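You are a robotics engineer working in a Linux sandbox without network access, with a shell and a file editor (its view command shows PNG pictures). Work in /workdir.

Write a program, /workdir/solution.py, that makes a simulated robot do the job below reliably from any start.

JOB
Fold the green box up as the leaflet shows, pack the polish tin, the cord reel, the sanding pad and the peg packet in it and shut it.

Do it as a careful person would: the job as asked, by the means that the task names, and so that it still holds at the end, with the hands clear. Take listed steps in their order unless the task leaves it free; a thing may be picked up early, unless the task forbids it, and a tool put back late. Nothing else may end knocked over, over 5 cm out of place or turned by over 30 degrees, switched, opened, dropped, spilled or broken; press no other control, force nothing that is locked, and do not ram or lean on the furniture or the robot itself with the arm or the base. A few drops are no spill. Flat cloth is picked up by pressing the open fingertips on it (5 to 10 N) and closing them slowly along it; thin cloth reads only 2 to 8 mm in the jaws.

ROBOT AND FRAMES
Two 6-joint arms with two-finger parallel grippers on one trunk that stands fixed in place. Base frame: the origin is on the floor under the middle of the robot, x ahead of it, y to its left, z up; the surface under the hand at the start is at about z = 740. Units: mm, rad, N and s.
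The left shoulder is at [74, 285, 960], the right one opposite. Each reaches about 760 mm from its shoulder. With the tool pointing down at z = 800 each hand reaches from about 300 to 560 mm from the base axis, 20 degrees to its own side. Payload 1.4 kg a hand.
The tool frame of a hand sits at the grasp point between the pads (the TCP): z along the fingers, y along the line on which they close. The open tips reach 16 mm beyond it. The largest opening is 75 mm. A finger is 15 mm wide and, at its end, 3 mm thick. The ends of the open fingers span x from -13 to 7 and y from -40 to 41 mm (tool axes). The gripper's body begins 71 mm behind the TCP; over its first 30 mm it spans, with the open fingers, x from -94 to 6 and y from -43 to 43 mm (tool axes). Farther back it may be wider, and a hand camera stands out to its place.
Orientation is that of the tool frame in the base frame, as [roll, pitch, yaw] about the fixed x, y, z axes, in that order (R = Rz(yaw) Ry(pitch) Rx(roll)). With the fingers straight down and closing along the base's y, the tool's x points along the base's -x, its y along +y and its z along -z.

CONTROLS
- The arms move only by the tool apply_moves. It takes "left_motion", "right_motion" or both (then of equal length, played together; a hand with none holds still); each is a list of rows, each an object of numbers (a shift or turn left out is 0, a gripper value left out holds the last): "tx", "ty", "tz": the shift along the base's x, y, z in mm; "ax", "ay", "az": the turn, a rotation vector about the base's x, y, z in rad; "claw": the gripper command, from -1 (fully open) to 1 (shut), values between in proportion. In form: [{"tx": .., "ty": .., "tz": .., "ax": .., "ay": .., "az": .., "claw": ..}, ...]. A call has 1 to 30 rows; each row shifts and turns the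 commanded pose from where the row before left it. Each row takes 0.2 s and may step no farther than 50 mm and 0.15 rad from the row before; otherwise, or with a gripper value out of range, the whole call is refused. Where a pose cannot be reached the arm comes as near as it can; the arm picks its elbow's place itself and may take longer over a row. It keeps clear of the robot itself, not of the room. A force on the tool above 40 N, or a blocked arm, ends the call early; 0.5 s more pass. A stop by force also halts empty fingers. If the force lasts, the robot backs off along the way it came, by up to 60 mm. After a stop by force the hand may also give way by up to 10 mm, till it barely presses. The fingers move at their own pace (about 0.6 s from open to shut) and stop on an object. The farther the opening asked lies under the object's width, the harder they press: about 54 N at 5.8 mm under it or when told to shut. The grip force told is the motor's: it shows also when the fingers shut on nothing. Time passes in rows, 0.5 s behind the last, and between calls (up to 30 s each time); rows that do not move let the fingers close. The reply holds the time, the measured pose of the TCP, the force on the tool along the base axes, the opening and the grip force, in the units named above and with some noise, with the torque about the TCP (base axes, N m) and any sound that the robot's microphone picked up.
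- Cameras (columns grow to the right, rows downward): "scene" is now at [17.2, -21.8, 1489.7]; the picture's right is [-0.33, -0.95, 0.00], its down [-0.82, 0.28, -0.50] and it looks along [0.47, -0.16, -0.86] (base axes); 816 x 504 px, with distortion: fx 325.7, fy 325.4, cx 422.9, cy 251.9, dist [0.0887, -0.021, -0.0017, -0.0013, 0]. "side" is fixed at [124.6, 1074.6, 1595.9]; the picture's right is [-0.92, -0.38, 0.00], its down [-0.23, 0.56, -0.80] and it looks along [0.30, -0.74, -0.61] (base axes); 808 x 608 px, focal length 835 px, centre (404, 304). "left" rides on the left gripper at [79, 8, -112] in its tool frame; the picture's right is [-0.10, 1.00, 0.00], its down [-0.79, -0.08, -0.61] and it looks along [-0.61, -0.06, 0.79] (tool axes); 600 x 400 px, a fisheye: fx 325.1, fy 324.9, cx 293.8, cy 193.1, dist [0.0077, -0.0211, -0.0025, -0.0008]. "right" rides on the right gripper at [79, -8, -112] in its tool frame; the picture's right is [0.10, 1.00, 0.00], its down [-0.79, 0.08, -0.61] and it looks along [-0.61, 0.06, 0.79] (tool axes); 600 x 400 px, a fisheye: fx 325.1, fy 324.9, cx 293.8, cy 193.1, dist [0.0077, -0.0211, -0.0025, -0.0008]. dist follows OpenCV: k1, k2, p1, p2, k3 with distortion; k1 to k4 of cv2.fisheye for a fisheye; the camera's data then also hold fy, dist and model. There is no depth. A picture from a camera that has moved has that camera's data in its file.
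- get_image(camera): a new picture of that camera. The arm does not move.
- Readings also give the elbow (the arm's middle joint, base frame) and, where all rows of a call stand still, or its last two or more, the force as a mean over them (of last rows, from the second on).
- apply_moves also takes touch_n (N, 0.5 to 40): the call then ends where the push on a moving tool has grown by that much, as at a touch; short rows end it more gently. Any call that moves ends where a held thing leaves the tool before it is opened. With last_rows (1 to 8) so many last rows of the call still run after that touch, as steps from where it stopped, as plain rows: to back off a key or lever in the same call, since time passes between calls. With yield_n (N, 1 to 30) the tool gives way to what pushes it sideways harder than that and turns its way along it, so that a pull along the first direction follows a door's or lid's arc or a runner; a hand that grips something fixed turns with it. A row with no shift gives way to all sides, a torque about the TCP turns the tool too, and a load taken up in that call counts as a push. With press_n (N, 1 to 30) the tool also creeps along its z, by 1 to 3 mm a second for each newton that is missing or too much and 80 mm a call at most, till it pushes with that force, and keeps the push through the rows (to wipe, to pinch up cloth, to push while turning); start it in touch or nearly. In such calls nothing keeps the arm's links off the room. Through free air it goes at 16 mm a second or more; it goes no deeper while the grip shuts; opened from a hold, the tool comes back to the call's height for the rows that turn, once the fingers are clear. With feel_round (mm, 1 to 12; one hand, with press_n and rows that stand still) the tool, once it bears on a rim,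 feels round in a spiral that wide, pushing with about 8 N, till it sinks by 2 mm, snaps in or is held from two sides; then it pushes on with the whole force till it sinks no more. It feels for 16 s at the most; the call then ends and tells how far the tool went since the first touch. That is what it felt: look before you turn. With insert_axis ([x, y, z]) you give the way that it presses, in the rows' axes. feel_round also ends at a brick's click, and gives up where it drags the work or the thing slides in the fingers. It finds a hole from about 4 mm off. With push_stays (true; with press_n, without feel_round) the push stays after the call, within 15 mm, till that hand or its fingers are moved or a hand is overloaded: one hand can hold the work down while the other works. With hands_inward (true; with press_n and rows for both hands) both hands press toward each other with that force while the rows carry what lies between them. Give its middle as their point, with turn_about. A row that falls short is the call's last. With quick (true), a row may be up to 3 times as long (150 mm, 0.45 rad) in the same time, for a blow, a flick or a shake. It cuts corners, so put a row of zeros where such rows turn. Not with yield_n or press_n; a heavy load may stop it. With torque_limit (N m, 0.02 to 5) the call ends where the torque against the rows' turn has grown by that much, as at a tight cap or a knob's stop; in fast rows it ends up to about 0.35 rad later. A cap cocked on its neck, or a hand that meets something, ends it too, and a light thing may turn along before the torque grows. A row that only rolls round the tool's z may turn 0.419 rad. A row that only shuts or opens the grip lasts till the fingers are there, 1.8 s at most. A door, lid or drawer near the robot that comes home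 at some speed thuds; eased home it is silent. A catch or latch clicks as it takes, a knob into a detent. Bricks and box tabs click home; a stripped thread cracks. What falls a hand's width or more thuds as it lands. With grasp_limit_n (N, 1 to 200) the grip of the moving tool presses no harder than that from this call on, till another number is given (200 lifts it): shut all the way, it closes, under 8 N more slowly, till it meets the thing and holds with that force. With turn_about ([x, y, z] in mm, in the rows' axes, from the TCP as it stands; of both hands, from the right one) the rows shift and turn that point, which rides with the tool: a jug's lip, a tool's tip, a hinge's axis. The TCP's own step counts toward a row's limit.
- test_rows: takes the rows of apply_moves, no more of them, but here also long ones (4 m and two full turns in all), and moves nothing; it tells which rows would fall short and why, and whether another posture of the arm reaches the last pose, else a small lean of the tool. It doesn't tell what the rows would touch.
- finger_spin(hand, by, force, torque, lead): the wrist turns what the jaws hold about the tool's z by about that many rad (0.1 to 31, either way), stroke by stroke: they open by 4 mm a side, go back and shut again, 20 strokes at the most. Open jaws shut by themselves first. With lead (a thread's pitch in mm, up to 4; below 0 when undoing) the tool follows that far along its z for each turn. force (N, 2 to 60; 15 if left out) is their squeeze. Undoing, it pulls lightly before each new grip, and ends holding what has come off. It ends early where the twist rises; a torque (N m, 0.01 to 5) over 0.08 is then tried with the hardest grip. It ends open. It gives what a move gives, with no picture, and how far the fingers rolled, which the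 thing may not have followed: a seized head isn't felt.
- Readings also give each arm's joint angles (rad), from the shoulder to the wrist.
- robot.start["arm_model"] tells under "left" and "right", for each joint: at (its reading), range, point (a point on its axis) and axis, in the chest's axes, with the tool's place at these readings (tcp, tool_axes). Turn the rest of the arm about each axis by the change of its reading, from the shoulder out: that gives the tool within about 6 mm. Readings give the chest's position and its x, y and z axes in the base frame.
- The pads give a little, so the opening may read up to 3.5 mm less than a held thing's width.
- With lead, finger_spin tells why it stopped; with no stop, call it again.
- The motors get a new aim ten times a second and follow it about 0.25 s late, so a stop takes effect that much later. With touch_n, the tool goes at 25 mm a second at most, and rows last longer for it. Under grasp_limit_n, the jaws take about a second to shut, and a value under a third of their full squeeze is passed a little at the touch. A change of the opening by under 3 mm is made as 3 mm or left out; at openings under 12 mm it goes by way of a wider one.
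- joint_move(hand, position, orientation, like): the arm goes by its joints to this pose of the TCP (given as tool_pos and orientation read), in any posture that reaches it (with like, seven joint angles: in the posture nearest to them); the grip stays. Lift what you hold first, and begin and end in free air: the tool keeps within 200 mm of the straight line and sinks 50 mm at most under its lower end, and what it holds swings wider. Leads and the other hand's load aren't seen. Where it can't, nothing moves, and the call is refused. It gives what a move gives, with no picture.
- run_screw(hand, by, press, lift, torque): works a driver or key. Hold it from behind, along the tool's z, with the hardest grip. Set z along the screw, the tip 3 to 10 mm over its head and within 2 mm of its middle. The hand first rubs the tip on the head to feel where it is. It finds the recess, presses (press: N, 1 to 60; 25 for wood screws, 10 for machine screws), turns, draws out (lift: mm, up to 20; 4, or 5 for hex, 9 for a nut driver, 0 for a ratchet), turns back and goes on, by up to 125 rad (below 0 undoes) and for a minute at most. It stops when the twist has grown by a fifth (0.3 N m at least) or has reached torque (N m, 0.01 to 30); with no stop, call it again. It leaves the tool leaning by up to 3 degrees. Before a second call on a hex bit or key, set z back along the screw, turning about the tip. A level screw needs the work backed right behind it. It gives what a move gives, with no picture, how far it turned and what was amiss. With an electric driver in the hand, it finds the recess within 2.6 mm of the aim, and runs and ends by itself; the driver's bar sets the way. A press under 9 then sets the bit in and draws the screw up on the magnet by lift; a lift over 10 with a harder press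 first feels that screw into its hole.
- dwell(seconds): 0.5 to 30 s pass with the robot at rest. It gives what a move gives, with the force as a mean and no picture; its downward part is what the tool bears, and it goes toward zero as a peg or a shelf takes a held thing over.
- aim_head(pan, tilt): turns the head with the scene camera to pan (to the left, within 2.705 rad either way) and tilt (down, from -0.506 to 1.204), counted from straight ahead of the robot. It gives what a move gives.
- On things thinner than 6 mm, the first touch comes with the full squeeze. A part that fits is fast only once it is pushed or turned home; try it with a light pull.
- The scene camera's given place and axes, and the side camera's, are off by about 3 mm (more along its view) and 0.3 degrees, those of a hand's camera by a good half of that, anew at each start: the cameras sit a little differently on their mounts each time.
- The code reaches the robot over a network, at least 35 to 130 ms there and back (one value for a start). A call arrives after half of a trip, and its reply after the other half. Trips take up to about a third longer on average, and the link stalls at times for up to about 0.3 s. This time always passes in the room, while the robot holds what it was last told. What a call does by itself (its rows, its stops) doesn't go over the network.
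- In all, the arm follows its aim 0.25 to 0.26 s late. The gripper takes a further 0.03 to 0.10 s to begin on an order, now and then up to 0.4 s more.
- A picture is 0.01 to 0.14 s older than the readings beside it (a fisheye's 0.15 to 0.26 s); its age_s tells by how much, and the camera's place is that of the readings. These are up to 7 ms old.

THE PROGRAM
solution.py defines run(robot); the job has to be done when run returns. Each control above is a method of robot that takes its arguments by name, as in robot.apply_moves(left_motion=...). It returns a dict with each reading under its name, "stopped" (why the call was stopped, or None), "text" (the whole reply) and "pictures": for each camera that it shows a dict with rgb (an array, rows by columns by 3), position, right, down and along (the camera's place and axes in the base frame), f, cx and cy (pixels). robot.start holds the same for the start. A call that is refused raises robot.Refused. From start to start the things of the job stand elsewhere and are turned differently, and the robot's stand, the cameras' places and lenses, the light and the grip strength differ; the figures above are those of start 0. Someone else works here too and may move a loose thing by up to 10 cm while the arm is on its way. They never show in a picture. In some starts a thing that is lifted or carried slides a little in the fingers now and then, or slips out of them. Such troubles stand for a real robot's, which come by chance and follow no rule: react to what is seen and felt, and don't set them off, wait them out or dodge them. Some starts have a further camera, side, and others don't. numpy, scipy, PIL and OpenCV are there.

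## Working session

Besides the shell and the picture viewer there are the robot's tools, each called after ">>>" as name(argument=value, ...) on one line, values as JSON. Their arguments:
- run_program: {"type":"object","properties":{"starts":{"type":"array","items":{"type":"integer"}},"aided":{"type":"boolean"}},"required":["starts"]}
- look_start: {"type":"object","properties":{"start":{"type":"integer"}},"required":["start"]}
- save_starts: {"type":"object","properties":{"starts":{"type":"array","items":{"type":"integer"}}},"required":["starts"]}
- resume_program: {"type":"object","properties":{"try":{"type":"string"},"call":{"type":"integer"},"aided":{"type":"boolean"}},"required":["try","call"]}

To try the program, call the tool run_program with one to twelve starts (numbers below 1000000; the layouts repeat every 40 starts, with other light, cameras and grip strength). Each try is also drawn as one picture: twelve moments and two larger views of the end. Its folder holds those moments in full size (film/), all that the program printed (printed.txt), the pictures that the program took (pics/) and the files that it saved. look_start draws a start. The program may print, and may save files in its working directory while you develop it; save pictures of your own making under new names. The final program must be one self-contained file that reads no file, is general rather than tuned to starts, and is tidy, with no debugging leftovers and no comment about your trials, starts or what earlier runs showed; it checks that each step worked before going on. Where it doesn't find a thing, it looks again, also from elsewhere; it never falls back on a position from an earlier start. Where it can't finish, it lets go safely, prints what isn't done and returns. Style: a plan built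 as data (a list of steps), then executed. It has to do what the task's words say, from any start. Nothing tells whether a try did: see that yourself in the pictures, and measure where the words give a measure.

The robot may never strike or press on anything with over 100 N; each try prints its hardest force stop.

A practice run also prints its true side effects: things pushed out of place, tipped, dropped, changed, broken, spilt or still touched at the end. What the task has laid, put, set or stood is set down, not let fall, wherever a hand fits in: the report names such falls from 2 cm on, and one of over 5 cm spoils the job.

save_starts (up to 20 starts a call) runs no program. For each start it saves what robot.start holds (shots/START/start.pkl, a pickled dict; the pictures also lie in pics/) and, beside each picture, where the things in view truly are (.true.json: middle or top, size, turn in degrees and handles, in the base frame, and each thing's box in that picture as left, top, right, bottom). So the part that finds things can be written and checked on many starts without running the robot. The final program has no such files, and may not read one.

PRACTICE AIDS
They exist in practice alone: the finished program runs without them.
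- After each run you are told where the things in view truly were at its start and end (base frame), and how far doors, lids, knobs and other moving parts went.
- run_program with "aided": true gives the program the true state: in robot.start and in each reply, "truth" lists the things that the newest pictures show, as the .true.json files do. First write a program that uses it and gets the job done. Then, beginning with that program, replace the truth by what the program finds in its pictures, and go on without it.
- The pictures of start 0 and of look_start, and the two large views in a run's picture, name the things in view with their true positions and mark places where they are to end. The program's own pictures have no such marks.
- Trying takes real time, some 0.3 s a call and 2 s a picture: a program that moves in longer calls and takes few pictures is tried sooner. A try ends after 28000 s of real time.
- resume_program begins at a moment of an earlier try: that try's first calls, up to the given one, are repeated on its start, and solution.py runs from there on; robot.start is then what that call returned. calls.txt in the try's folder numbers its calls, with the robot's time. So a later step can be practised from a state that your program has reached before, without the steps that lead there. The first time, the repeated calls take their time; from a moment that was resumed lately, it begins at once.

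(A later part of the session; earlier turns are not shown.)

View /workdir/tmp/m_scene0.png

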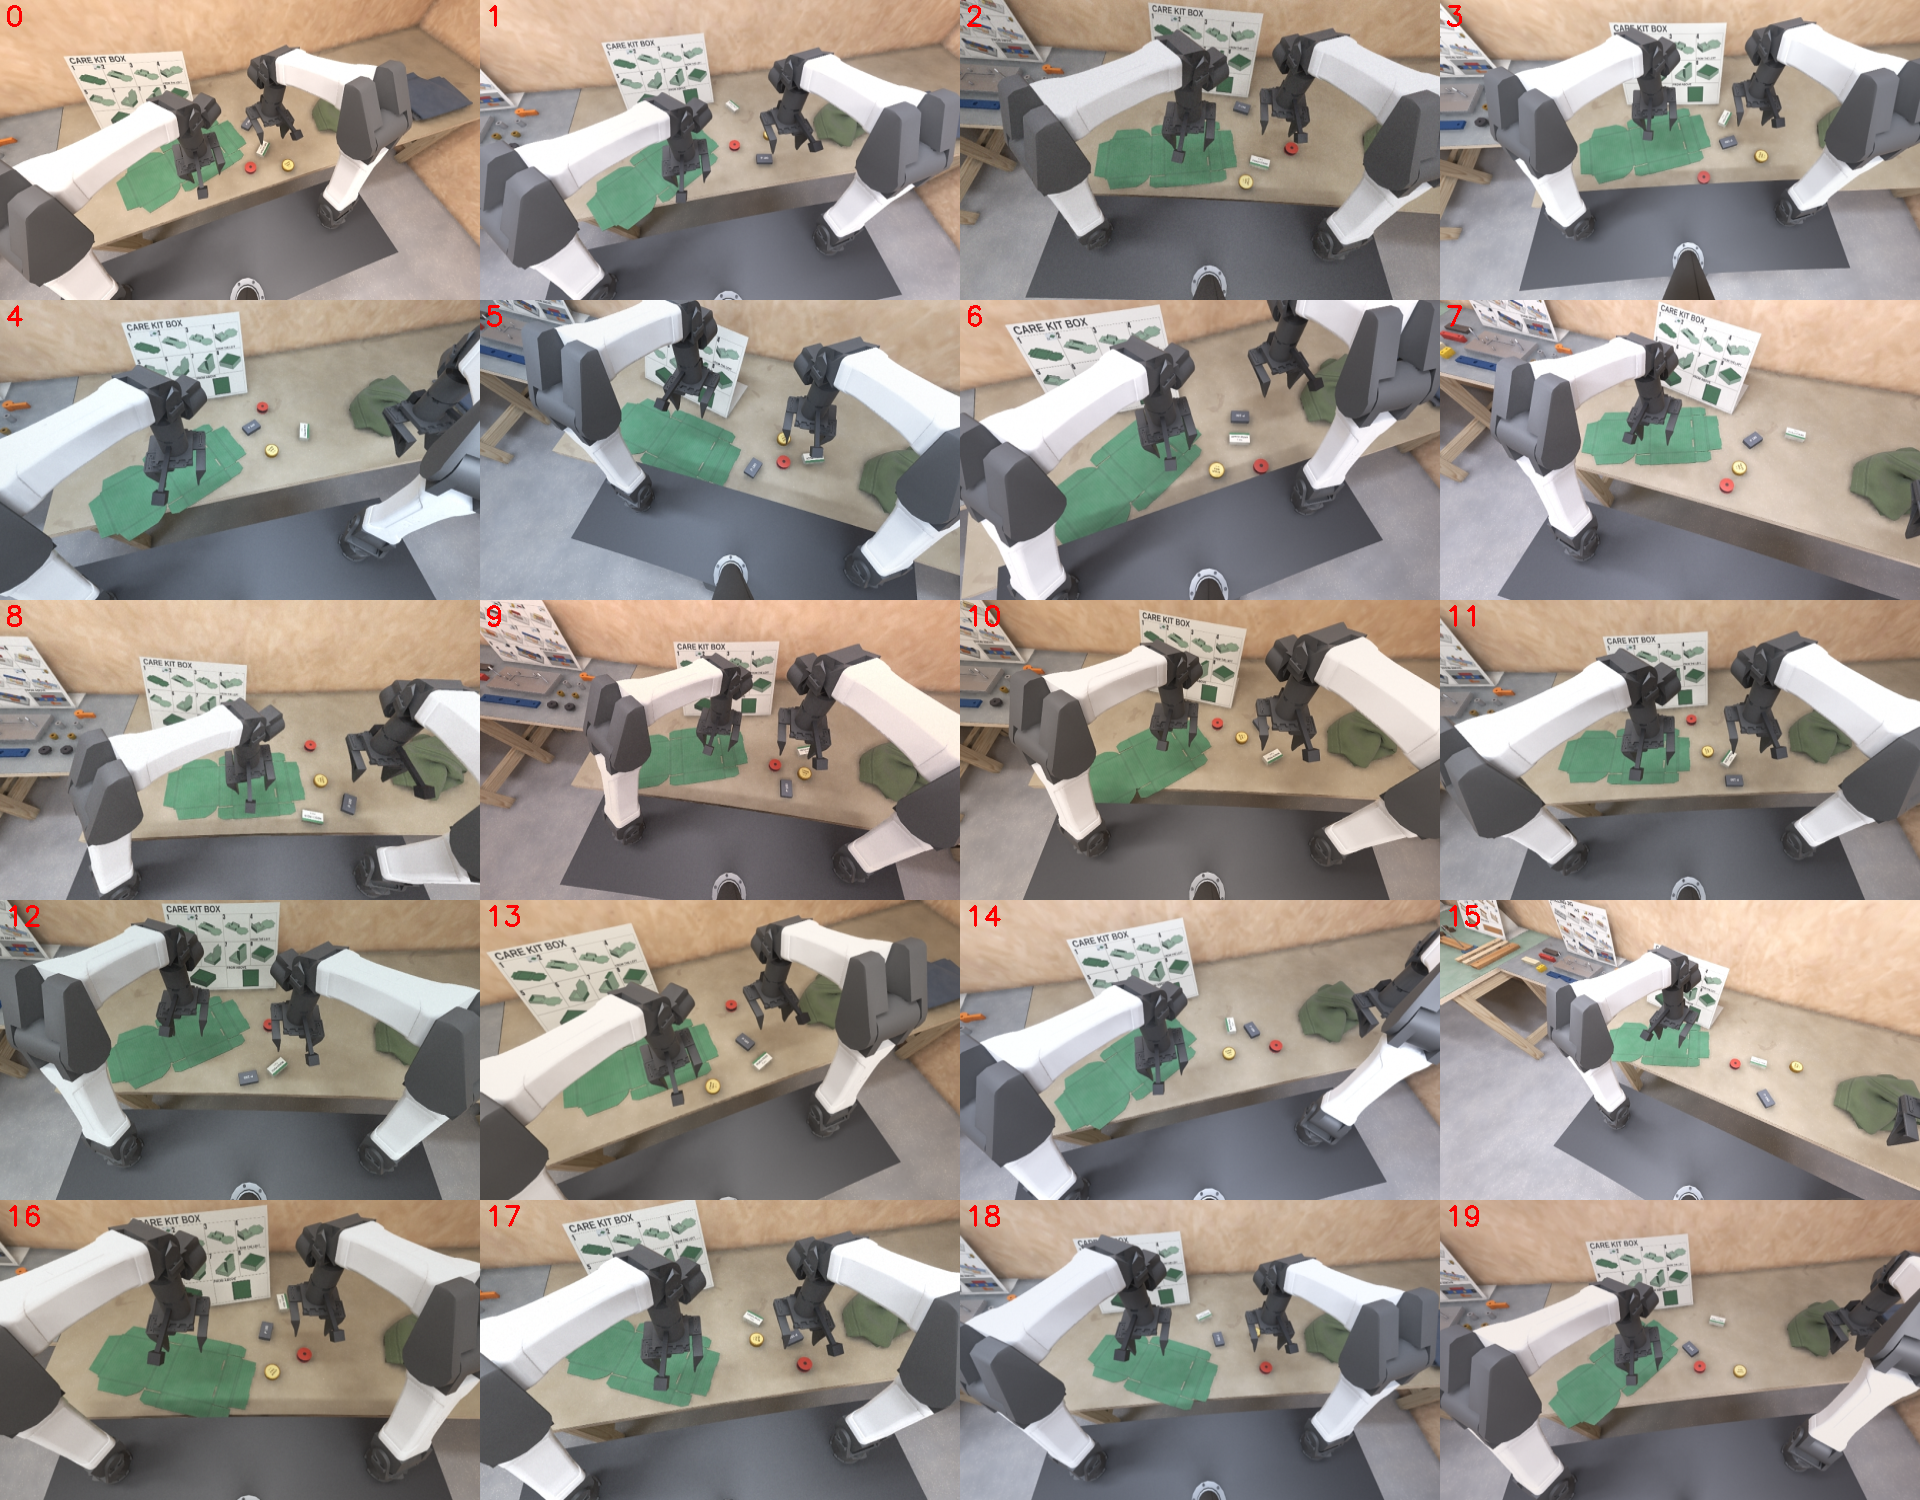

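View /workdir/tmp/m_side1.png

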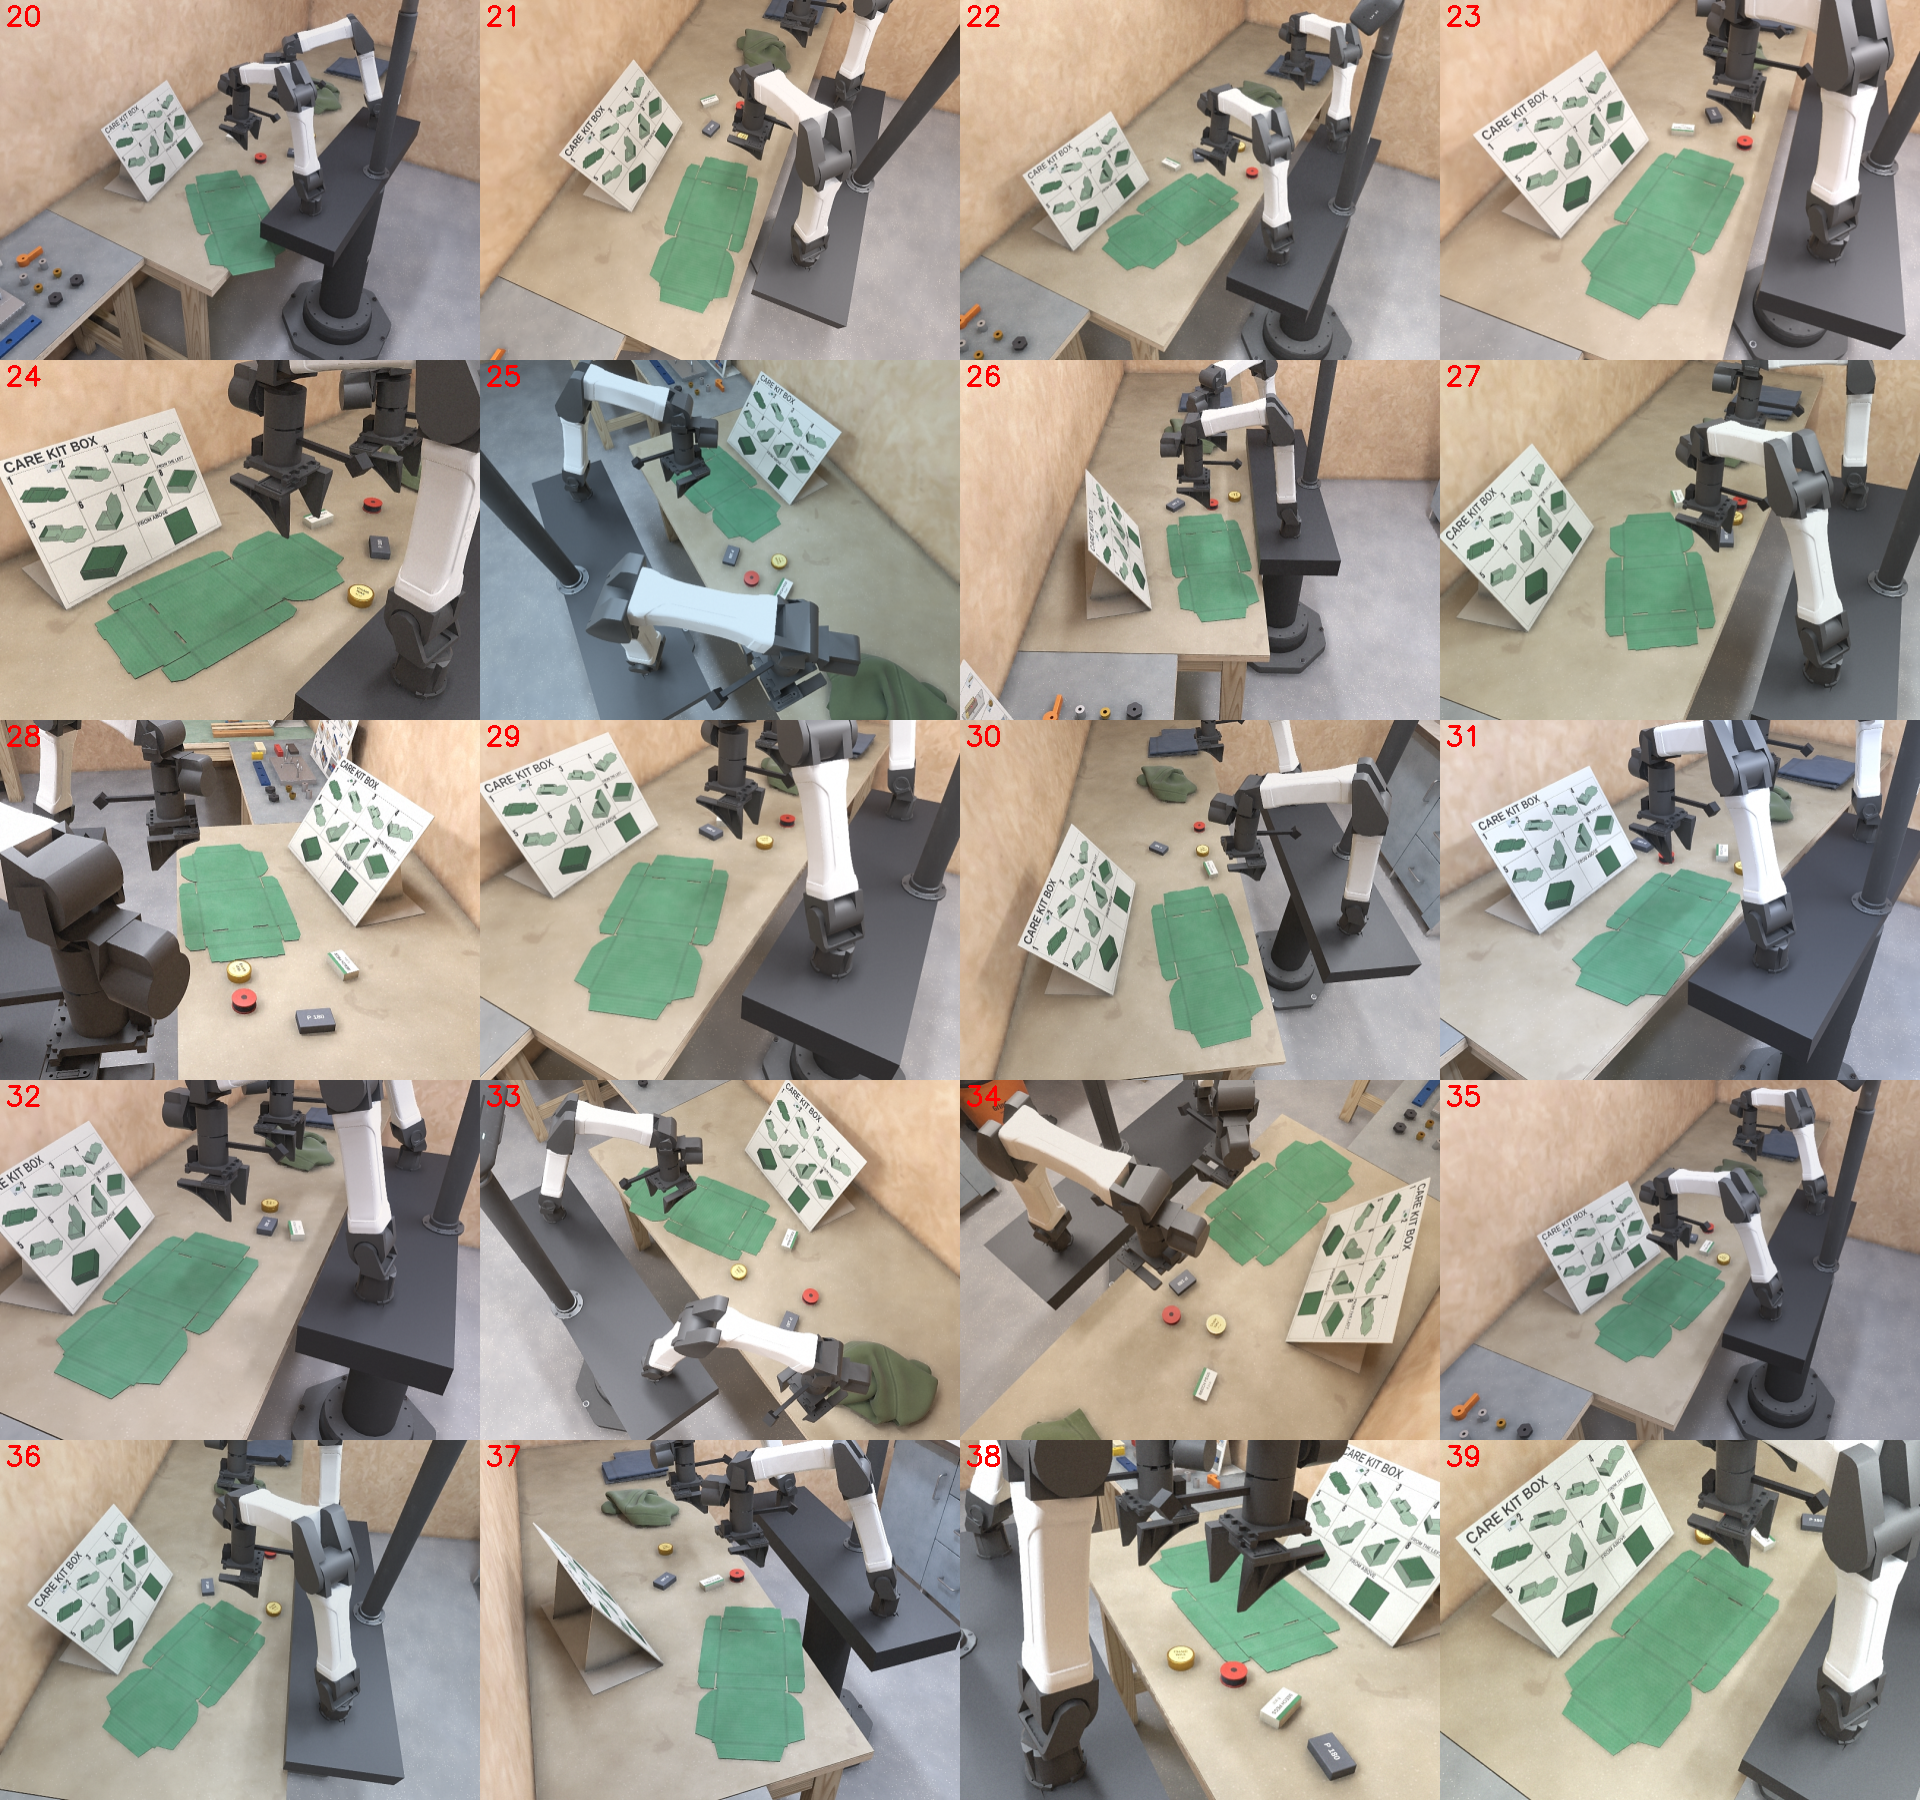

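```bash
cd /workdir; which gcc g++ cc clang; pip list 2>/dev/null | head -40; python3 - <<'E'
import json,glob,numpy as np
from collections import defaultdict
acc=defaultdict(list); poses={}
for s in range(40):
    T={}
    for f in glob.glob(f'shots/{s}/pics/*.true.json'):
        for t in json.load(open(f))['things']: T[t['name']]=t
    b=T['green box']; c=np.array(b['centre'][:2])
    d=np.array(T['green box lid']['centre'][:2])-np.array(T['green box inner wall']['centre'][:2]) if 'green box lid' in T and 'green box inner wall' in T else None
    yaw=np.arctan2(-d[0],d[1]) if d is not None else np.radians(b['yaw'])
    R=np.array([[np.cos(yaw),np.sin(yaw)],[-np.sin(yaw),np.cos(yaw)]])
    poses[s]=(c[0],c[1],yaw)
    for n,t in T.items():
        if n.startswith('green'):
            for k in ['centre','pivot','top']:
                if k in t: acc[n,k].append([*(R@(np.array(t[k][:2])-c)),t[k][2]])
            if 'handles' in t: acc[n,'h'].append([*(R@(np.array(t['handles'][0][:2])-c)),t['handles'][0][2]])
for k in sorted(acc): print(k,len(acc[k]),np.round(np.mean(acc[k],0),1),np.round(np.std(acc[k],0),1))
import pickle; pickle.dump(poses,open('tmp/poses.pkl','wb'))
E
```

```text
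('green box', 'centre') 40 [  0.   0. 741.] [0. 0. 0.]
('green box back wall', 'centre') 40 [ -0.  110.8 741. ] [0.7 0.5 0. ]
('green box back wall', 'pivot') 40 [-1.00e-01  8.66e+01  7.41e+02] [0.5 0.4 0. ]
('green box front wall', 'centre') 40 [ 1.000e-01 -1.107e+02  7.410e+02] [0.5 0.4 0. ]
('green box front wall', 'pivot') 40 [ 1.00e-01 -8.66e+01  7.41e+02] [0.6 0.4 0. ]
('green box inner wall', 'centre') 36 [ 1.00e-01 -1.65e+02  7.41e+02] [0.7 0.3 0. ]
('green box inner wall', 'h') 36 [ 2.000e-01 -1.807e+02  7.410e+02] [0.8 0.3 0. ]
('green box inner wall', 'pivot') 36 [ 1.000e-01 -1.414e+02  7.410e+02] [0.6 0.3 0. ]
('green box inside', 'top') 40 [1.00e-01 1.60e+00 7.43e+02] [0.5 0.4 0. ]
('green box left back ear', 'centre') 39 [-110.5  110.2  741. ] [0.6 0.6 0. ]
('green box left back ear', 'h') 39 [-100.9  130.6  741. ] [0.7 0.6 0. ]
('green box left back ear', 'pivot') 39 [-111.3   83.2  741. ] [0.6 0.6 0. ]
('green box left front ear', 'centre') 38 [-110.4 -112.5  741. ] [0.6 0.6 0. ]
('green box left front ear', 'h') 38 [-100.7 -135.3  741. ] [0.6 0.5 0. ]
('green box left front ear', 'pivot') 38 [-111.1  -83.3  741. ] [0.6 0.6 0. ]
('green box left lid wing', 'centre') 26 [-100.9  219.3  741. ] [0.9 0.5 0. ]
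('green box left lid wing', 'h') 26 [-114.2  230.2  741. ] [0.9 0.6 0. ]
('green box left lid wing', 'pivot') 26 [-82.1 216.3 741. ] [0.9 0.5 0. ]
('green box left side', 'centre') 38 [-1.106e+02 -2.000e-01  7.410e+02] [0.5 0.6 0. ]
('green box left side', 'pivot') 38 [-8.65e+01 -1.00e-01  7.41e+02] [0.4 0.5 0. ]
('green box lid', 'centre') 13 [-2.000e-01  2.162e+02  7.410e+02] [1.  0.4 0. ]
('green box lid', 'pivot') 13 [-2.000e-01  1.344e+02  7.410e+02] [0.7 0.3 0. ]
('green box lid flap', 'centre') 3 [ -0.9 316.9 741. ] [2.1 0.5 0. ]
('green box lid flap', 'h') 3 [ -1.1 329.5 741. ] [2.  0.3 0. ]
('green box lid flap', 'pivot') 3 [ -0.9 297.5 741. ] [1.7 0.2 0. ]
('green box right back ear', 'centre') 18 [110.3 110.2 741. ] [0.6 0.6 0. ]
('green box right back ear', 'h') 18 [106.3 130.8 741. ] [0.7 0.5 0. ]
('green box right back ear', 'pivot') 18 [111.1  83.3 741. ] [0.5 0.6 0. ]
('green box right front ear', 'centre') 26 [ 110.6 -112.4  741. ] [0.6 0.6 0. ]
('green box right front ear', 'h') 26 [ 106.3 -135.1  741. ] [0.7 0.5 0. ]
('green box right front ear', 'pivot') 26 [111.3 -83.2 741. ] [0.5 0.5 0. ]
('green box right lid wing', 'centre') 3 [ 99.6 219.7 741. ] [0.8 0.5 0. ]
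('green box right lid wing', 'h') 3 [113.2 230.5 741. ] [0.7 0.1 0. ]
('green box right lid wing', 'pivot') 3 [ 81.1 216.5 741. ] [0.9 0.3 0. ]
('green box right side', 'centre') 36 [1.107e+02 2.000e-01 7.410e+02] [0.4 0.4 0. ]
('green box right side', 'pivot') 36 [ 86.6   0.  741. ] [0.4 0.4 0. ]
('green box wall top', 'centre') 37 [ 1.000e-01 -1.382e+02  7.410e+02] [0.6 0.5 0. ]
('green box wall top', 'pivot') 37 [ 1.000e-01 -1.346e+02  7.410e+02] [0.6 0.3 0. ]
('green work shorts', 'centre') 7 [-187.1 -760.9  768. ] [226.7  82.9   0. ]which: no gcc in (/usr/local/sbin:/usr/local/bin:/usr/sbin:/usr/bin:/sbin:/bin)
which: no g++ in (/usr/local/sbin:/usr/local/bin:/usr/sbin:/usr/bin:/sbin:/bin)
which: no cc in (/usr/local/sbin:/usr/local/bin:/usr/sbin:/usr/bin:/sbin:/bin)
which: no clang in (/usr/local/sbin:/usr/local/bin:/usr/sbin:/usr/bin:/sbin:/bin)
```

```bash
cd /workdir; python3 --version; cat > tmp/rect.py <<'E'
import pickle,numpy as np,cv2
poses=pickle.load(open('tmp/poses.pkl','rb'))
def proj(p,P):
    Rc=np.array([p['right'],p['down'],p['along']]); q=(P-p['position'])@Rc.T
    x=q[...,0]/q[...,2]; y=q[...,1]/q[...,2]
    return np.stack([p['f']*x+p['cx'],p['f']*y+p['cy']],-1)
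S=2.5
us=np.arange(-160,160,1/S); vs=np.arange(-210,360,1/S)
V,U=np.meshgrid(vs,us)
ims=[]
for s in [24,39,29,32,23,28,37,0,11,1,2,3]:
    st=pickle.load(open(f'shots/{s}/start.pkl','rb')); p=st['pictures']['side']
    x,y,a=poses[s]
    P=np.stack([x+U*np.cos(a)-V*np.sin(a),y+U*np.sin(a)+V*np.cos(a),np.full_like(U,743)],-1)
    m=proj(p,P).astype(np.float32)
    ims.append(cv2.remap(p['rgb'],m[...,0],m[...,1],cv2.INTER_CUBIC).astype(np.float32))
def g(im): return np.clip((im[...,1]-im[...,0])/(im.sum(-1)+1)*10,0,1)
ref=g(ims[0]); out=[ims[0]]
for im in ims[1:]:
    W=np.eye(2,3,dtype=np.float32)
    try:
        cc,W=cv2.findTransformECC(ref,g(im),W,cv2.MOTION_AFFINE,(3,100,1e-5),None,9)
        print(cc,W.round(3).tolist())
        if cc>0.97: out.append(cv2.warpAffine(im,W,im.shape[1::-1],flags=cv2.INTER_LINEAR|cv2.WARP_INVERSE_MAP))
    except Exception as e: print('x')
m=np.clip(np.mean(out,0),0,255).astype(np.uint8)[...,::-1].copy()
for v in range(-200,360,20):
    xx=int((v+210)*S); cv2.line(m,(xx,0),(xx,12),(0,0,0),1); cv2.putText(m,str(v),(xx-12,25),0,0.4,(0,0,0))
for u in range(-140,160,20):
    yy=int((u+160)*S); cv2.line(m,(0,yy),(12,yy),(0,0,0),1); cv2.putText(m,str(u),(14,yy+4),0,0.4,(0,0,0))
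cv2.imwrite('tmp/a.png',m)
E
python3 tmp/rect.py
```

```text
Python 3.13.15
0.9944517134067573 [[1.0080000162124634, -0.006000000052154064, 0.09799999743700027], [0.0010000000474974513, 1.0110000371932983, 3.8940000534057617]]
0.9950759591692829 [[1.0049999952316284, -0.010999999940395355, 2.127000093460083], [0.007000000216066837, 1.003000020980835, -2.552000045776367]]
0.9959488919448904 [[1.0099999904632568, -0.0020000000949949026, -10.928000450134277], [-0.004000000189989805, 1.0089999437332153, 9.866999626159668]]
0.9951732972200324 [[1.003999948501587, -0.00800000037997961, 0.4860000014305115], [0.0020000000949949026, 1.0019999742507935, 4.879000186920166]]
0.9952280109944475 [[1.0099999904632568, -0.003000000026077032, 13.168000221252441], [0.0020000000949949026, 1.0069999694824219, -4.979000091552734]]
0.9937690762492476 [[1.003999948501587, 0.009999999776482582, -0.6660000085830688], [-0.008999999612569809, 1.0049999952316284, 9.255999565124512]]
0.9933288148239925 [[1.0069999694824219, -0.004999999888241291, -4.834000110626221], [0.003000000026077032, 1.0019999742507935, -6.85699987411499]]
0.9954706974033369 [[1.0019999742507935, -0.004000000189989805, 4.744999885559082], [0.0, 1.0019999742507935, -3.5429999828338623]]
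0.9929698148210545 [[1.0130000114440918, -0.0020000000949949026, -23.996999740600586], [-0.0, 1.0080000162124634, -4.13700008392334]]
0.9946275433283872 [[1.003999948501587, -0.003000000026077032, 5.504000186920166], [-0.0020000000949949026, 1.0049999952316284, 11.300999641418457]]
0.9811668520443099 [[0.9990000128746033, -0.009999999776482582, 22.66900062561035], [0.003000000026077032, 0.9990000128746033, 18.625999450683594]]
```

View /workdir/tmp/a.png

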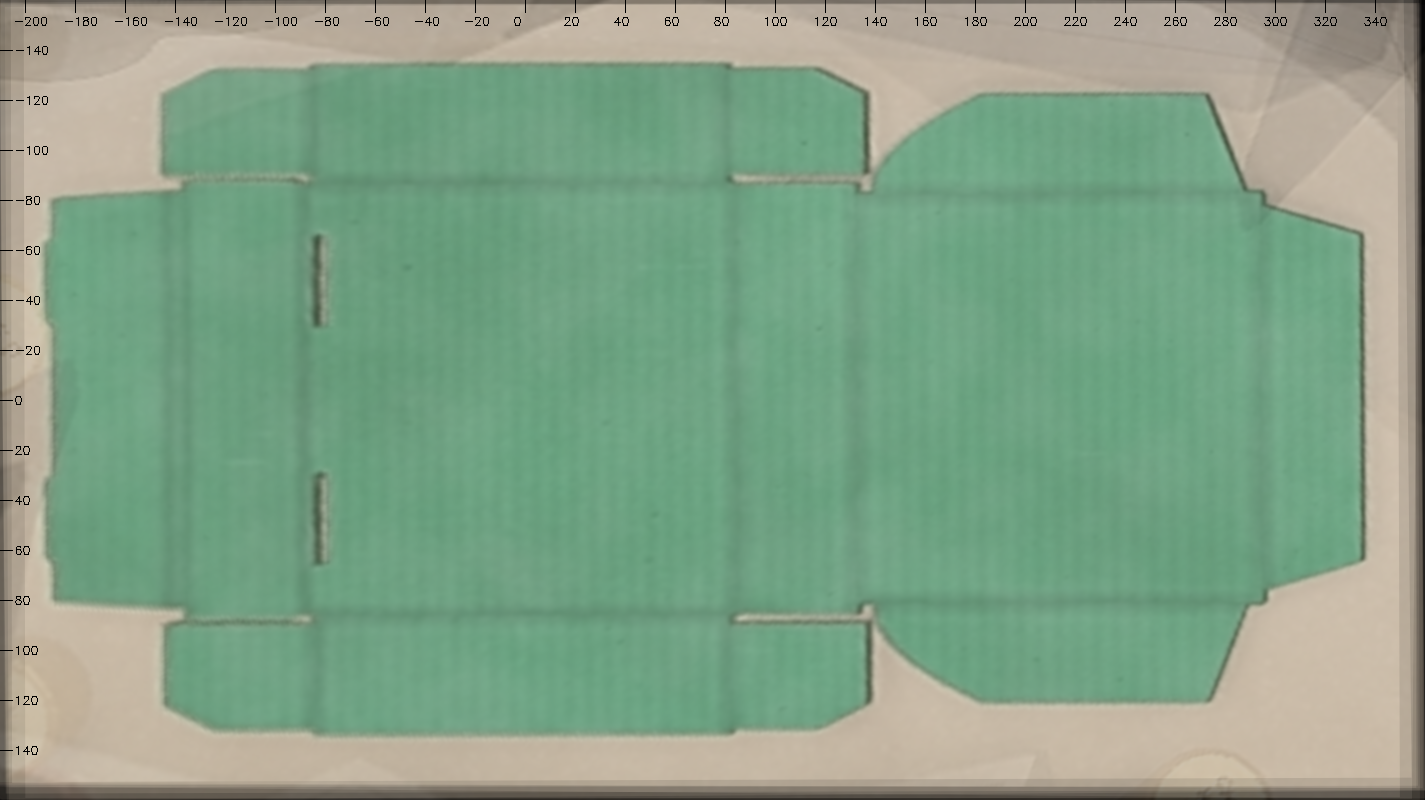

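```bash
mkdir -p /workdir/dev; cd /workdir; cat > dev/lib0.py <<'E'
import numpy as np, cv2, pickle, time
from scipy.spatial.transform import Rotation as Rot
np.set_printoptions(precision=1, suppress=True, linewidth=200)
def rv(v): return Rot.from_rotvec(np.asarray(v,float)).as_matrix()
def logr(R): return Rot.from_matrix(R).as_rotvec()
def rx(d): return rv([np.radians(d),0,0])
def ry(d): return rv([0,np.radians(d),0])
def rz(d): return rv([0,0,np.radians(d)])
DOWN=np.diag([-1.,1,-1])
def A(*a): return np.array(a,float)
class Rig:
    def __init__(s,robot):
        s.r=robot; s.last=robot.start; s.n=0; s.log=[]
        s.cmd={h:s.pose(h) for h in ('left','right')}
        s.truth={}
        s.note(robot.start)
    def pose(s,h):
        return np.array(s.last[h+'_tool_pos'],float), Rot.from_euler('xyz',s.last[h+'_orientation']).as_matrix()
    def note(s,r):
        s.last=r
        for t in r.get('truth') or []:
            if isinstance(t,dict): s.truth[t['name']]=t
        s.log.append({k:v for k,v in r.items() if k not in('pictures',)})
        return r
    def call(s,name,**k):
        s.n+=1
        return s.note(getattr(s.r,name)(**k))
    def rows(s,h,pts,step=25,turn=0.12,n=None):
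        out=[]; p0,R0=s.cmd[h]
        for pt in pts:
            p,R=pt[0],pt[1]; claw=pt[2] if len(pt)>2 else None
            p=p0 if p is None else np.asarray(p,float); R=R0 if R is None else R
            w=logr(R@R0.T); k=n or max(1,int(np.ceil(max(np.linalg.norm(p-p0)/step,np.linalg.norm(w)/turn))))
            for i in range(k):
                row=dict(zip(('tx','ty','tz','ax','ay','az'),map(float,np.r_[(p-p0)/k,w/k])))
                if claw is not None: row['claw']=float(claw)
                out.append(row)
            p0,R0=p,R
        s.cmd[h]=(p0,R0)
        return out
    def go(s,left=None,right=None,step=25,turn=0.12,n=None,**kw):
        rows={h:s.rows(h,p if isinstance(p,list) else [p],step,turn,n) for h,p in (('left',left),('right',right)) if p is not None}
        m=max(len(r) for r in rows.values())
        for r in rows.values(): r+= [{'tx':0.}]*(m-len(r))
        for i in range(0,m,30):
            r=s.call('apply_moves',**{h+'_motion':v[i:i+30] for h,v in rows.items()},**kw)
            if r['stopped']:
                print('STOP',r['stopped'])
                for h in rows: s.cmd[h]=s.pose(h)
                break
        return r
    def show(s,h,tag=''):
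        p,R=s.pose(h); c,Rc=s.cmd[h]
        print(f"[{s.n}] {tag} {h} t={s.last['time']} p={p} cmd-p={c-p} rot={np.degrees(logr(Rc@R.T))} F={s.last[h+'_wrist_force']} open={s.last[h+'_opening']}")
    def pic(s,cam):
        r=s.call('get_image',camera=cam); return r['pictures'][cam]
    def angles(s):
        b=s.truth.get('green box',{})
        print('   box',b.get('centre'),b.get('yaw'),b.get('tilt'),{k[10:]:t['now'] for k,t in s.truth.items() if 'now' in t and abs(t['now'])>0.5})
    def save(s): pickle.dump(s.log,open('log.pkl','wb'))
E
cat > dev/e1.py <<'E'
def run(robot):
    g=Rig(robot)
    print(type(robot.start.get('truth')), str(robot.start.get('truth'))[:200])
    print([m for m in dir(robot) if not m.startswith('_')])
    r=g.go(left=(A(330,120,900),DOWN,1)); print(r['text']); print(r.keys(), r['pictures'].keys()); g.show('left')
    g.go(left=(None,None),n=3); g.show('left','still')
    g.go(left=(None,None),n=3); g.show('left','still')
    g.go(left=(A(330,120,800),DOWN)); g.show('left')
    g.go(left=(None,None),n=3); g.show('left','still')
    for i in range(4):
        g.go(left=(A(330,120,798-2*i),DOWN)); g.show('left','2 down')
    for i in range(4):
        g.go(left=(A(330,120,794+2*i),DOWN)); g.show('left','2 up')
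    for i in range(4):
        g.go(left=(A(332+2*i,120,800),DOWN)); g.show('left','2 x')
    for i in range(4):
        g.go(left=(A(338,118-2*i,800),DOWN)); g.show('left','2 y')
    # right camera looks at left gripper from the side
    g.go(left=(A(380,0,850),DOWN,-1),right=(A(380,-130,830),rz(90)@ry(-45)@DOWN,-1)); g.show('left'); g.show('right')
    g.pic('right'); g.pic('left')
    g.go(left=(A(380,0,850),rz(-90)@DOWN,-1)); g.pic('right')
    g.go(left=(A(380,0,850),rz(-90)@DOWN,1),n=4); g.pic('right'); g.pic('left')
    g.go(left=(A(380,20,850),DOWN,1),right=(A(380,-200,900),DOWN,-1))
    r=g.go(left=(A(380,20,740),DOWN,1),step=10,touch_n=4); print(r['text']); g.show('left')
    g.pic('left'); g.pic('side'); g.angles()
    g.go(left=(None,None),n=3); g.show('left','still')
    p=g.pose('left')[0]
    for i in range(4):
        g.go(left=(p-A(0,0,2+2*i),None)); g.show('left','press')
    g.go(left=(g.cmd['left'][0]+A(-40,0,0),None),step=10); g.show('left','drag'); g.pic('side'); g.angles()
    g.go(left=(g.cmd['left'][0]+A(0,0,100),None))
    g.save()
E
cat dev/lib0.py dev/e1.py > solution.py
```

```text
(no output)
```

>>> run_program(starts=[8], aided=true)

```text
start 8: the program ran to its end; ended at 43 s after 41 calls; force stops 0; side effects: none; picture: runs/003_start8/film.png
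truly, at the start (base frame, mm): green box middle [384.0, -27.0, 741.0], turned 3.0 degrees; polish tin middle [382.0, -286.0, 750.0], turned 178.0 degrees; green box inside top [384.0, -25.0, 743.0], turned 3.0 degrees; cord reel middle [547.0, -278.0, 751.0], turned 79.0 degrees; sanding pad middle [291.0, -368.0, 750.0], turned -25.0 degrees; peg packet middle [245.0, -227.0, 750.0], turned 78.0 degrees; green box left side middle [274.0, -32.0, 741.0], turned to 0.0 degrees (shut 90.0, open 0.0); green box left back ear middle [269.0, 78.0, 741.0], turned to 0.0 degrees (shut 90.0, open 0.0); green box left front ear middle [280.0, -145.0, 741.0], turned to -0.0 degrees (shut 90.0, open 0.0); green box back wall middle [379.0, 84.0, 741.0], turned to -0.0 degrees (shut 90.0, open 0.0); green box front wall middle [390.0, -138.0, 741.0], turned to -0.0 degrees (shut 90.0, open 0.0); green box wall top middle [391.0, -165.0, 741.0], turned to -0.0 degrees (shut 90.0, open 0.0); green box left lid wing middle [273.0, 187.0, 741.0], turned to 0.0 degrees (shut 90.0, open 0.0); green box inner wall middle [393.0, -192.0, 741.0], turned to 0.0 degrees (shut 90.0, open 0.0); green box right side middle [495.0, -21.0, 741.0], turned to 0.0 degrees (shut 90.0, open 0.0); green box lid middle [374.0, 189.0, 741.0], turned to 0.0 degrees (shut 90.0, open 0.0)
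truly, at the end (base frame, mm): green box middle [384.0, -27.0, 741.0], turned 3.0 degrees; polish tin middle [382.0, -286.0, 750.0], turned 178.0 degrees; green box inside top [384.0, -25.0, 743.0], turned 3.0 degrees; cord reel middle [547.0, -278.0, 751.0], turned 79.0 degrees; sanding pad middle [291.0, -368.0, 750.0], turned -25.0 degrees; peg packet middle [245.0, -227.0, 750.0], turned 78.0 degrees; green box left side middle [274.0, -32.0, 741.0], turned to 0.0 degrees (shut 90.0, open 0.0); green box back wall middle [379.0, 84.0, 741.0], turned to -0.0 degrees (shut 90.0, open 0.0); green box left back ear middle [269.0, 78.0, 741.0], turned to 0.0 degrees (shut 90.0, open 0.0); green box inner wall middle [393.0, -192.0, 741.0], turned to 0.0 degrees (shut 90.0, open 0.0); green box wall top middle [391.0, -165.0, 741.0], turned to -0.0 degrees (shut 90.0, open 0.0); green box front wall middle [390.0, -138.0, 741.0], turned to -0.0 degrees (shut 90.0, open 0.0); green box left front ear middle [280.0, -145.0, 741.0], turned to -0.0 degrees (shut 90.0, open 0.0); green box right side middle [495.0, -21.0, 741.0], turned to 0.0 degrees (shut 90.0, open 0.0); green box right back ear middle [489.0, 89.0, 741.0], turned to 0.0 degrees (shut 90.0, open 0.0); green box right front ear middle [500.0, -134.0, 741.0], turned to -0.0 degrees (shut 90.0, open 0.0)
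truly, parts that move: green box left side turns from 90 (shut) to 0 (open) degrees: 0 at the start, 0 to 0 on the way, 0 at the end; green box left back ear turns from 90 (shut) to 0 (open) degrees: 0 at the start, 0 to 0 on the way, 0 at the end; green box left front ear turns from 90 (shut) to 0 (open) degrees: -0 at the start, -0 to -0 on the way, -0 at the end; green box back wall turns from 90 (shut) to 0 (open) degrees: -0 at the start, -0 to -0 on the way, -0 at the end; green box front wall turns from 90 (shut) to 0 (open) degrees: -0 at the start, -0 to -0 on the way, -0 at the end; green box wall top turns from 90 (shut) to 0 (open) degrees: -0 at the start, -0 to -0 on the way, -0 at the end; green box left lid wing turns from 90 (shut) to 0 (open) degrees: 0 at the start, 0 to 0 on the way, 0 at the end; green box inner wall turns from 90 (shut) to 0 (open) degrees: 0 at the start, 0 to 0 on the way, 0 at the end
   0.1 -0.1] F=[-0.8, 0.2, -0.4] open=0.0
[20] 2 y left t=18.1 p=[339.4 115.5 800. ] cmd-p=[-1.4 -1.5  0. ] rot=[-0.   0.2  0. ] F=[-0.5, 0.0, 0.6] open=0.0
[21] 2 y left t=18.9 p=[339.2 113.6 800.8] cmd-p=[-1.2 -1.6 -0.8] rot=[-0.   0.2  0. ] F=[0.0, 0.9, -0.4] open=0.0
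[22]  left t=22.6 p=[380.    0.7 852.8] cmd-p=[ 0.  -0.7 -2.8] rot=[ 0.1 -0.   0.2] F=[-1.6, 1.0, -0.9] open=74.7
[22]  right t=22.6 p=[ 380.2 -132.6  830.5] cmd-p=[-0.2  2.6 -0.5] rot=[0.2 0.1 0.2] F=[-4.3, -0.4, 0.2] open=75.0
STOP stopped in row 9 (left hand): the force on the tool changed by as much as was asked; the commanded pose now lies on the row's line, as far along as the tool got
time: 35.9
left_tool_pos: [379.2, 19.5, 775.7]
left_orientation: [3.14, 0.002, 3.138]
left_wrist_force: [-4.2, 2.6, -0.3]
left_ft_torque: [-0.04, -0.04, -0.03]
left_opening: 0.0
left_gripper_force: 26.9
left_joint angles: [0.658, 0.918, 0.0, 1.321, 0.904, 1.573, 0.654]
left_elbow: [242.0, 159.0, 1120.0]
right_tool_pos: [379.1, -200.7, 901.6]
right_orientation: [3.142, 0.0, -3.138]
right_wrist_force: [-0.8, -1.0, -1.0]
right_ft_torque: [-0.01, 0.0, -0.01]
right_opening: 75.0
right_gripper_force: 0.1
right_joint angles: [0.267, 0.433, 0.0, 1.609, 1.1, 1.571, 0.262]
right_elbow: [186.2, -266.1, 1199.8]
left joints allow a turn about the tool's z of: [2.793, -1.396]
chest position: [-0.0, -0.1, 960.1]
chest axes: [[1.0, 0.0, 0.0], [0.0, 1.0, 0.0], [0.0, 0.0, 1.0]]
head pan, tilt: [-0.024, 0.977]
stopped in row 9 (left hand): the force on the tool changed by as much as was asked; the commanded pose now lies on the row's line, as far along as the tool got
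[31]  left t=35.9 p=[379.2  19.5 775.7] cmd-p=[0. 0. 0.] rot=[0. 0. 0.] F=[-4.2, 2.6, -0.3] open=0.0
   box [384.0, -27.0, 741.0] 3.0 0 {}
[34] still left t=37.2 p=[379.5  19.8 775.9] cmd-p=[-0.3 -0.3 -0.2] rot=[0. 0. 0.] F=[-0.1, -0.1, -1.2] open=0.0
[35] press left t=37.9 p=[380.1  19.3 775.7] cmd-p=[-0.6  0.5 -1.8] rot=[ 0.   0.1 -0. ] F=[-0.3, -0.4, 0.1] open=0.0
[36] press left t=38.8 p=[380.8  18.9 775.6] cmd-p=[-1.3  0.9 -3.7] rot=[0.2 0.3 0. ] F=[3.2, -3.6, -0.2] open=0.0
[37] press left t=39.5 p=[381.1  18.4 774.4] cmd-p=[-1.6  1.4 -4.5] rot=[0.3 0.4 0. ] F=[-0.6, -0.8, 1.2] open=0.0
[38] press left t=40.3 p=[380.4  19.6 772.4] cmd-p=[-0.9  0.2 -4.5] rot=[0.2 0.3 0. ] F=[-4.3, 2.8, 1.5] open=0.0
[39] drag left t=41.7 p=[340.9  21.  767.5] cmd-p=[-1.4 -1.2  0.4] rot=[-0.1 -0.1 -0. ] F=[2.6, -1.8, -1.3] open=0.0
   box [384.0, -27.0, 741.0] 3.0 0 {}
```

```bash
cd /workdir; ls runs runs/003_start8 runs/003_start8/pics runs/003_start8/film; head -c 4500 runs/003_start8/printed.txt | cut -c1-330; head -5 runs/003_start8/calls.txt | cut -c1-200
```

```text
runs:
003_start8

runs/003_start8:
calls.txt
film
film.png
log.pkl
pics
printed.txt
solution.py

runs/003_start8/film:
00_0s.png
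01_5s.png
02_5s.png
03_11s.png
04_17s.png
05_23s.png
06_23s.png
07_28s.png
08_36s.png
09_42s.png
10_42s.png
11_43s.png

runs/003_start8/pics:
000_left.json
000_left.png
000_right.json
000_right.png
000_scene.json
000_scene.png
000_side.json
000_side.png
027_right.json
027_right.png
028_left.json
028_left.png
030_right.json
030_right.png
033_right.json
033_right.png
034_left.json
034_left.png
038_left.json
038_left.png
039_side.json
039_side.png
047_side.json
047_side.png
<class 'list'> [{'name': 'green box', 'centre': [384.0, -27.0, 741.0], 'size': [173.0, 173.0, 3.0], 'yaw': 3.0, 'tilt': 0, 'foot_top_z': [740.0, 743.0]}, {'name': 'polish tin', 'centre': [382.0, -286.0, 750.0], 'siz
['Refused', 'start']
time: 1.8
left_tool_pos: [329.7, 119.5, 898.5]
left_orientation: [3.138, -0.003, -3.138]
left_wrist_force: [3.0, -1.4, 0.4]
left_ft_torque: [0.03, -0.01, 0.06]
left_opening: 0.0
left_gripper_force: 40.8
left_joint angles: [0.522, 0.387, 0.0, 1.688, 1.072, 1.573, 0.527]
left_elbow: [164.0, 240.0, 1204.0]
right_tool_pos: [278.1, -330.0, 982.9]
right_orientation: [3.137, -0.002, -3.135]
right_wrist_force: [-0.5, -0.6, 0.0]
right_ft_torque: [-0.03, 0.01, -0.04]
right_opening: 75.0
right_gripper_force: 0.1
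right_joint angles: [-0.117, -0.03, 0.0, 1.843, 1.33, 1.566, -0.122]
right_elbow: [72.1, -301.0, 1224.0]
left joints allow a turn about the tool's z of: [2.618, -1.571]
chest position: [-0.0, -0.1, 960.1]
chest axes: [[1.0, 0.0, 0.0], [0.0, 1.0, 0.0], [0.0, 0.0, 1.0]]
head pan, tilt: [-0.024, 0.977]
dict_keys(['stopped', 'text', 'time', 'left_tool_pos', 'left_orientation', 'left_wrist_force', 'left_ft_torque', 'left_opening', 'left_gripper_force', 'left_joint angles', 'left_elbow', 'right_tool_pos', 'right_orientation', 'right_wrist_force', 'right_ft_torque', 'right_opening', 'right_gripper_force', 'right_joint angles', 'ri
[1]  left t=1.8 p=[329.7 119.5 898.5] cmd-p=[0.3 0.5 1.5] rot=[-0.2 -0.2 -0.2] F=[3.0, -1.4, 0.4] open=0.0
[2] still left t=3.0 p=[329.6 119.3 898.5] cmd-p=[0.4 0.7 1.5] rot=[-0.2 -0.2 -0.2] F=[1.3, -0.3, -0.3] open=0.0
[3] still left t=4.1 p=[329.5 119.3 898.5] cmd-p=[0.5 0.7 1.5] rot=[-0.2 -0.2 -0.2] F=[0.9, -0.6, 1.0] open=0.0
[4]  left t=5.5 p=[331.8 119.4 802. ] cmd-p=[-1.8  0.6 -2. ] rot=[ 0.   0.1 -0.1] F=[-0.9, -0.2, -0.6] open=0.0
[5] still left t=6.7 p=[331.7 119.4 802.1] cmd-p=[-1.7  0.6 -2.1] rot=[ 0.   0.1 -0.1] F=[0.5, -0.4, 1.4] open=0.0
[6] 2 down left t=7.4 p=[331.2 119.8 799.4] cmd-p=[-1.2  0.2 -1.4] rot=[ 0.   0.2 -0.1] F=[1.3, -0.2, 1.7] open=0.0
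[7] 2 down left t=8.2 p=[331.2 119.8 797.6] cmd-p=[-1.2  0.2 -1.6] rot=[-0.1  0.1 -0.1] F=[-1.0, 0.5, -0.4] open=0.0
[8] 2 down left t=9.0 p=[331.3 119.7 796.1] cmd-p=[-1.3  0.3 -2.1] rot=[ 0.   0.2 -0.1] F=[0.7, -1.9, 0.8] open=0.0
[9] 2 down left t=9.7 p=[331.1 119.4 794.8] cmd-p=[-1.1  0.6 -2.8] rot=[ 0.   0.2 -0. ] F=[0.1, 0.6, 1.0] open=0.0
[10] 2 up left t=10.5 p=[331.  119.3 794.8] cmd-p=[-1.   0.7 -0.8] rot=[ 0.   0.2 -0. ] F=[0.0, 0.1, 0.2] open=0.0
[11] 2 up left t=11.2 p=[330.6 120.5 795.2] cmd-p=[-0.6 -0.5  0.8] rot=[-0.1 -0.  -0.1] F=[1.4, -0.4, -1.0] open=0.0
[12] 2 up left t=12.0 p=[330.5 120.1 796.5] cmd-p=[-0.5 -0.1  1.5] rot=[-0.2 -0.1 -0.1] F=[2.9, -1.8, -0.9] open=0.0
[13] 2 up left t=12.8 p=[329.9 120.2 797.5] cmd-p=[ 0.1 -0.2  2.5] rot=[-0.3 -0.3  0. ] F=[0.7, 0.0, -1.7] open=0.0
[14] 2 x left t=13.5 p=[331.7 119.4 798.6] cmd-p=[0.3 0.6 1.4] rot=[-0.1 -0.  -0.1] F=[-0.2, 0.7, -0.6] open=0.0
[15] 2 x left t=14.3 p=[334.9 119.6 800.2] cmd-p=[-0.9  0.4 -0.2] rot=[-0.   0.2 -0.1] F=[-2.8, 1.7, 0.2] open=0.0
[16] 2 x left t=15.1 p=[336.  120.4 801. ] cmd-p=[ 0.  -0.4 -1. ] rot=[-0.   0.2 -0.1] F=[-1.4, 0.4, 0.2] open=0.0
[17] 2 x left t=15.8 p=[337.8 120.  800.6] cmd-p=[ 0.2  0.  -0.6] rot=[-0.   0.2 -0.1] F=[-1.2, 0.3, 1.1] open=0.0
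[18] 2 y left t=16.6 p=[338.6 118.2 801.2] cmd-p=[-0.6 -0.2 -1.2] rot=[-0.   0.2  0. ] F=[-0.7, 0.7, 1.6] open=0.0
[19] 2 y left t=17.4 p=[338.9 117.3 800.7] cmd-p=[-0.9 -1.3 -0.7] rot=[-0.   0.1 -0.1] F=[-0.8, 0.2, -0.4] open=0.0
[20] 2 y left t=18.1 p=[339.4 115.5 800. ] cmd-p=[-1.4 -1.5  0. ] rot=[-0.   0.2  0. ] F=[-0.5, 0.0, 0.6] open=0.0
[21] 2 y left t=18.9 p=[339.2 113.6 800.8] cmd-p=[-1.2 -1.6 -0.8] rot=[-0.   0.2  0. ] F=[0.0, 0.9, -0.4] open=0.0
[22]  left t=22.6 p=[380.    0.7 852.8] cmd-p=[ 0.  -0.7 -2.8] rot=[ 0.1 -0.   0.2] F=[-1.6, 1.0, -0.9] open=74.7
[22]  right t=22.6 p=[ 380.2 -132.6  830.5] cmd-p=[-0.2  2.6 -0.5] rot=[0.2 0.1 0.2] F=[-4.3, -0.4, 0.2] open=75.0
STOP stopped in row 9 (left hand): the force on the tool changed by as much as was asked; the commanded pose now lies on the row's line, as far along as the tool got
time: 35.9
left_tool_pos: [379.2, 19.5, 775.7]
left_orientation: [3.14, 0.002, 3.138]
left_wrist_force: [-4.2, 2.6, -0.3]
left_ft_torque: [-0.04, -0.04, -0.03]
left_opening: 0
1 1.8 s apply_moves
2 3.0 s apply_moves
3 4.1 s apply_moves
4 5.5 s apply_moves
5 6.7 s apply_moves
```

```bash
cd /workdir; cat > dev/mont.py <<'E'
import sys,cv2,numpy as np,glob,os
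# usage: mont.py run cols width pattern...   -> tmp/m.png
run=sys.argv[1]; cols=int(sys.argv[2]); w=int(sys.argv[3])
d=sorted(glob.glob('runs/*'))[-1] if run=='.' else sorted(glob.glob(f'runs/{run}*'))[0]
fs=[]
for p in sys.argv[4:]:
    fs+=sorted(glob.glob(f'{d}/{p}.png' if '/' in p else f'{d}/pics/{p}.png'))
ims=[]
for f in fs:
    im=cv2.imread(f); h=int(w*2/3)
    k=min(w/im.shape[1],h/im.shape[0]); im=cv2.resize(im,None,fx=k,fy=k,interpolation=cv2.INTER_AREA if k<1 else cv2.INTER_CUBIC)
    o=np.zeros((h,w,3),np.uint8); o[:im.shape[0],:im.shape[1]]=im[:h,:w]
    cv2.putText(o,os.path.basename(f)[:-4],(3,16),0,0.55,(0,0,255),2); ims.append(o)
while len(ims)%cols: ims.append(np.zeros_like(ims[0]))
cv2.imwrite('tmp/m.png',np.vstack([np.hstack(ims[i:i+cols]) for i in range(0,len(ims),cols)]))
E
python3 dev/mont.py . 2 800 '02*' '03[0348]*'
```

```text
(no output)
```

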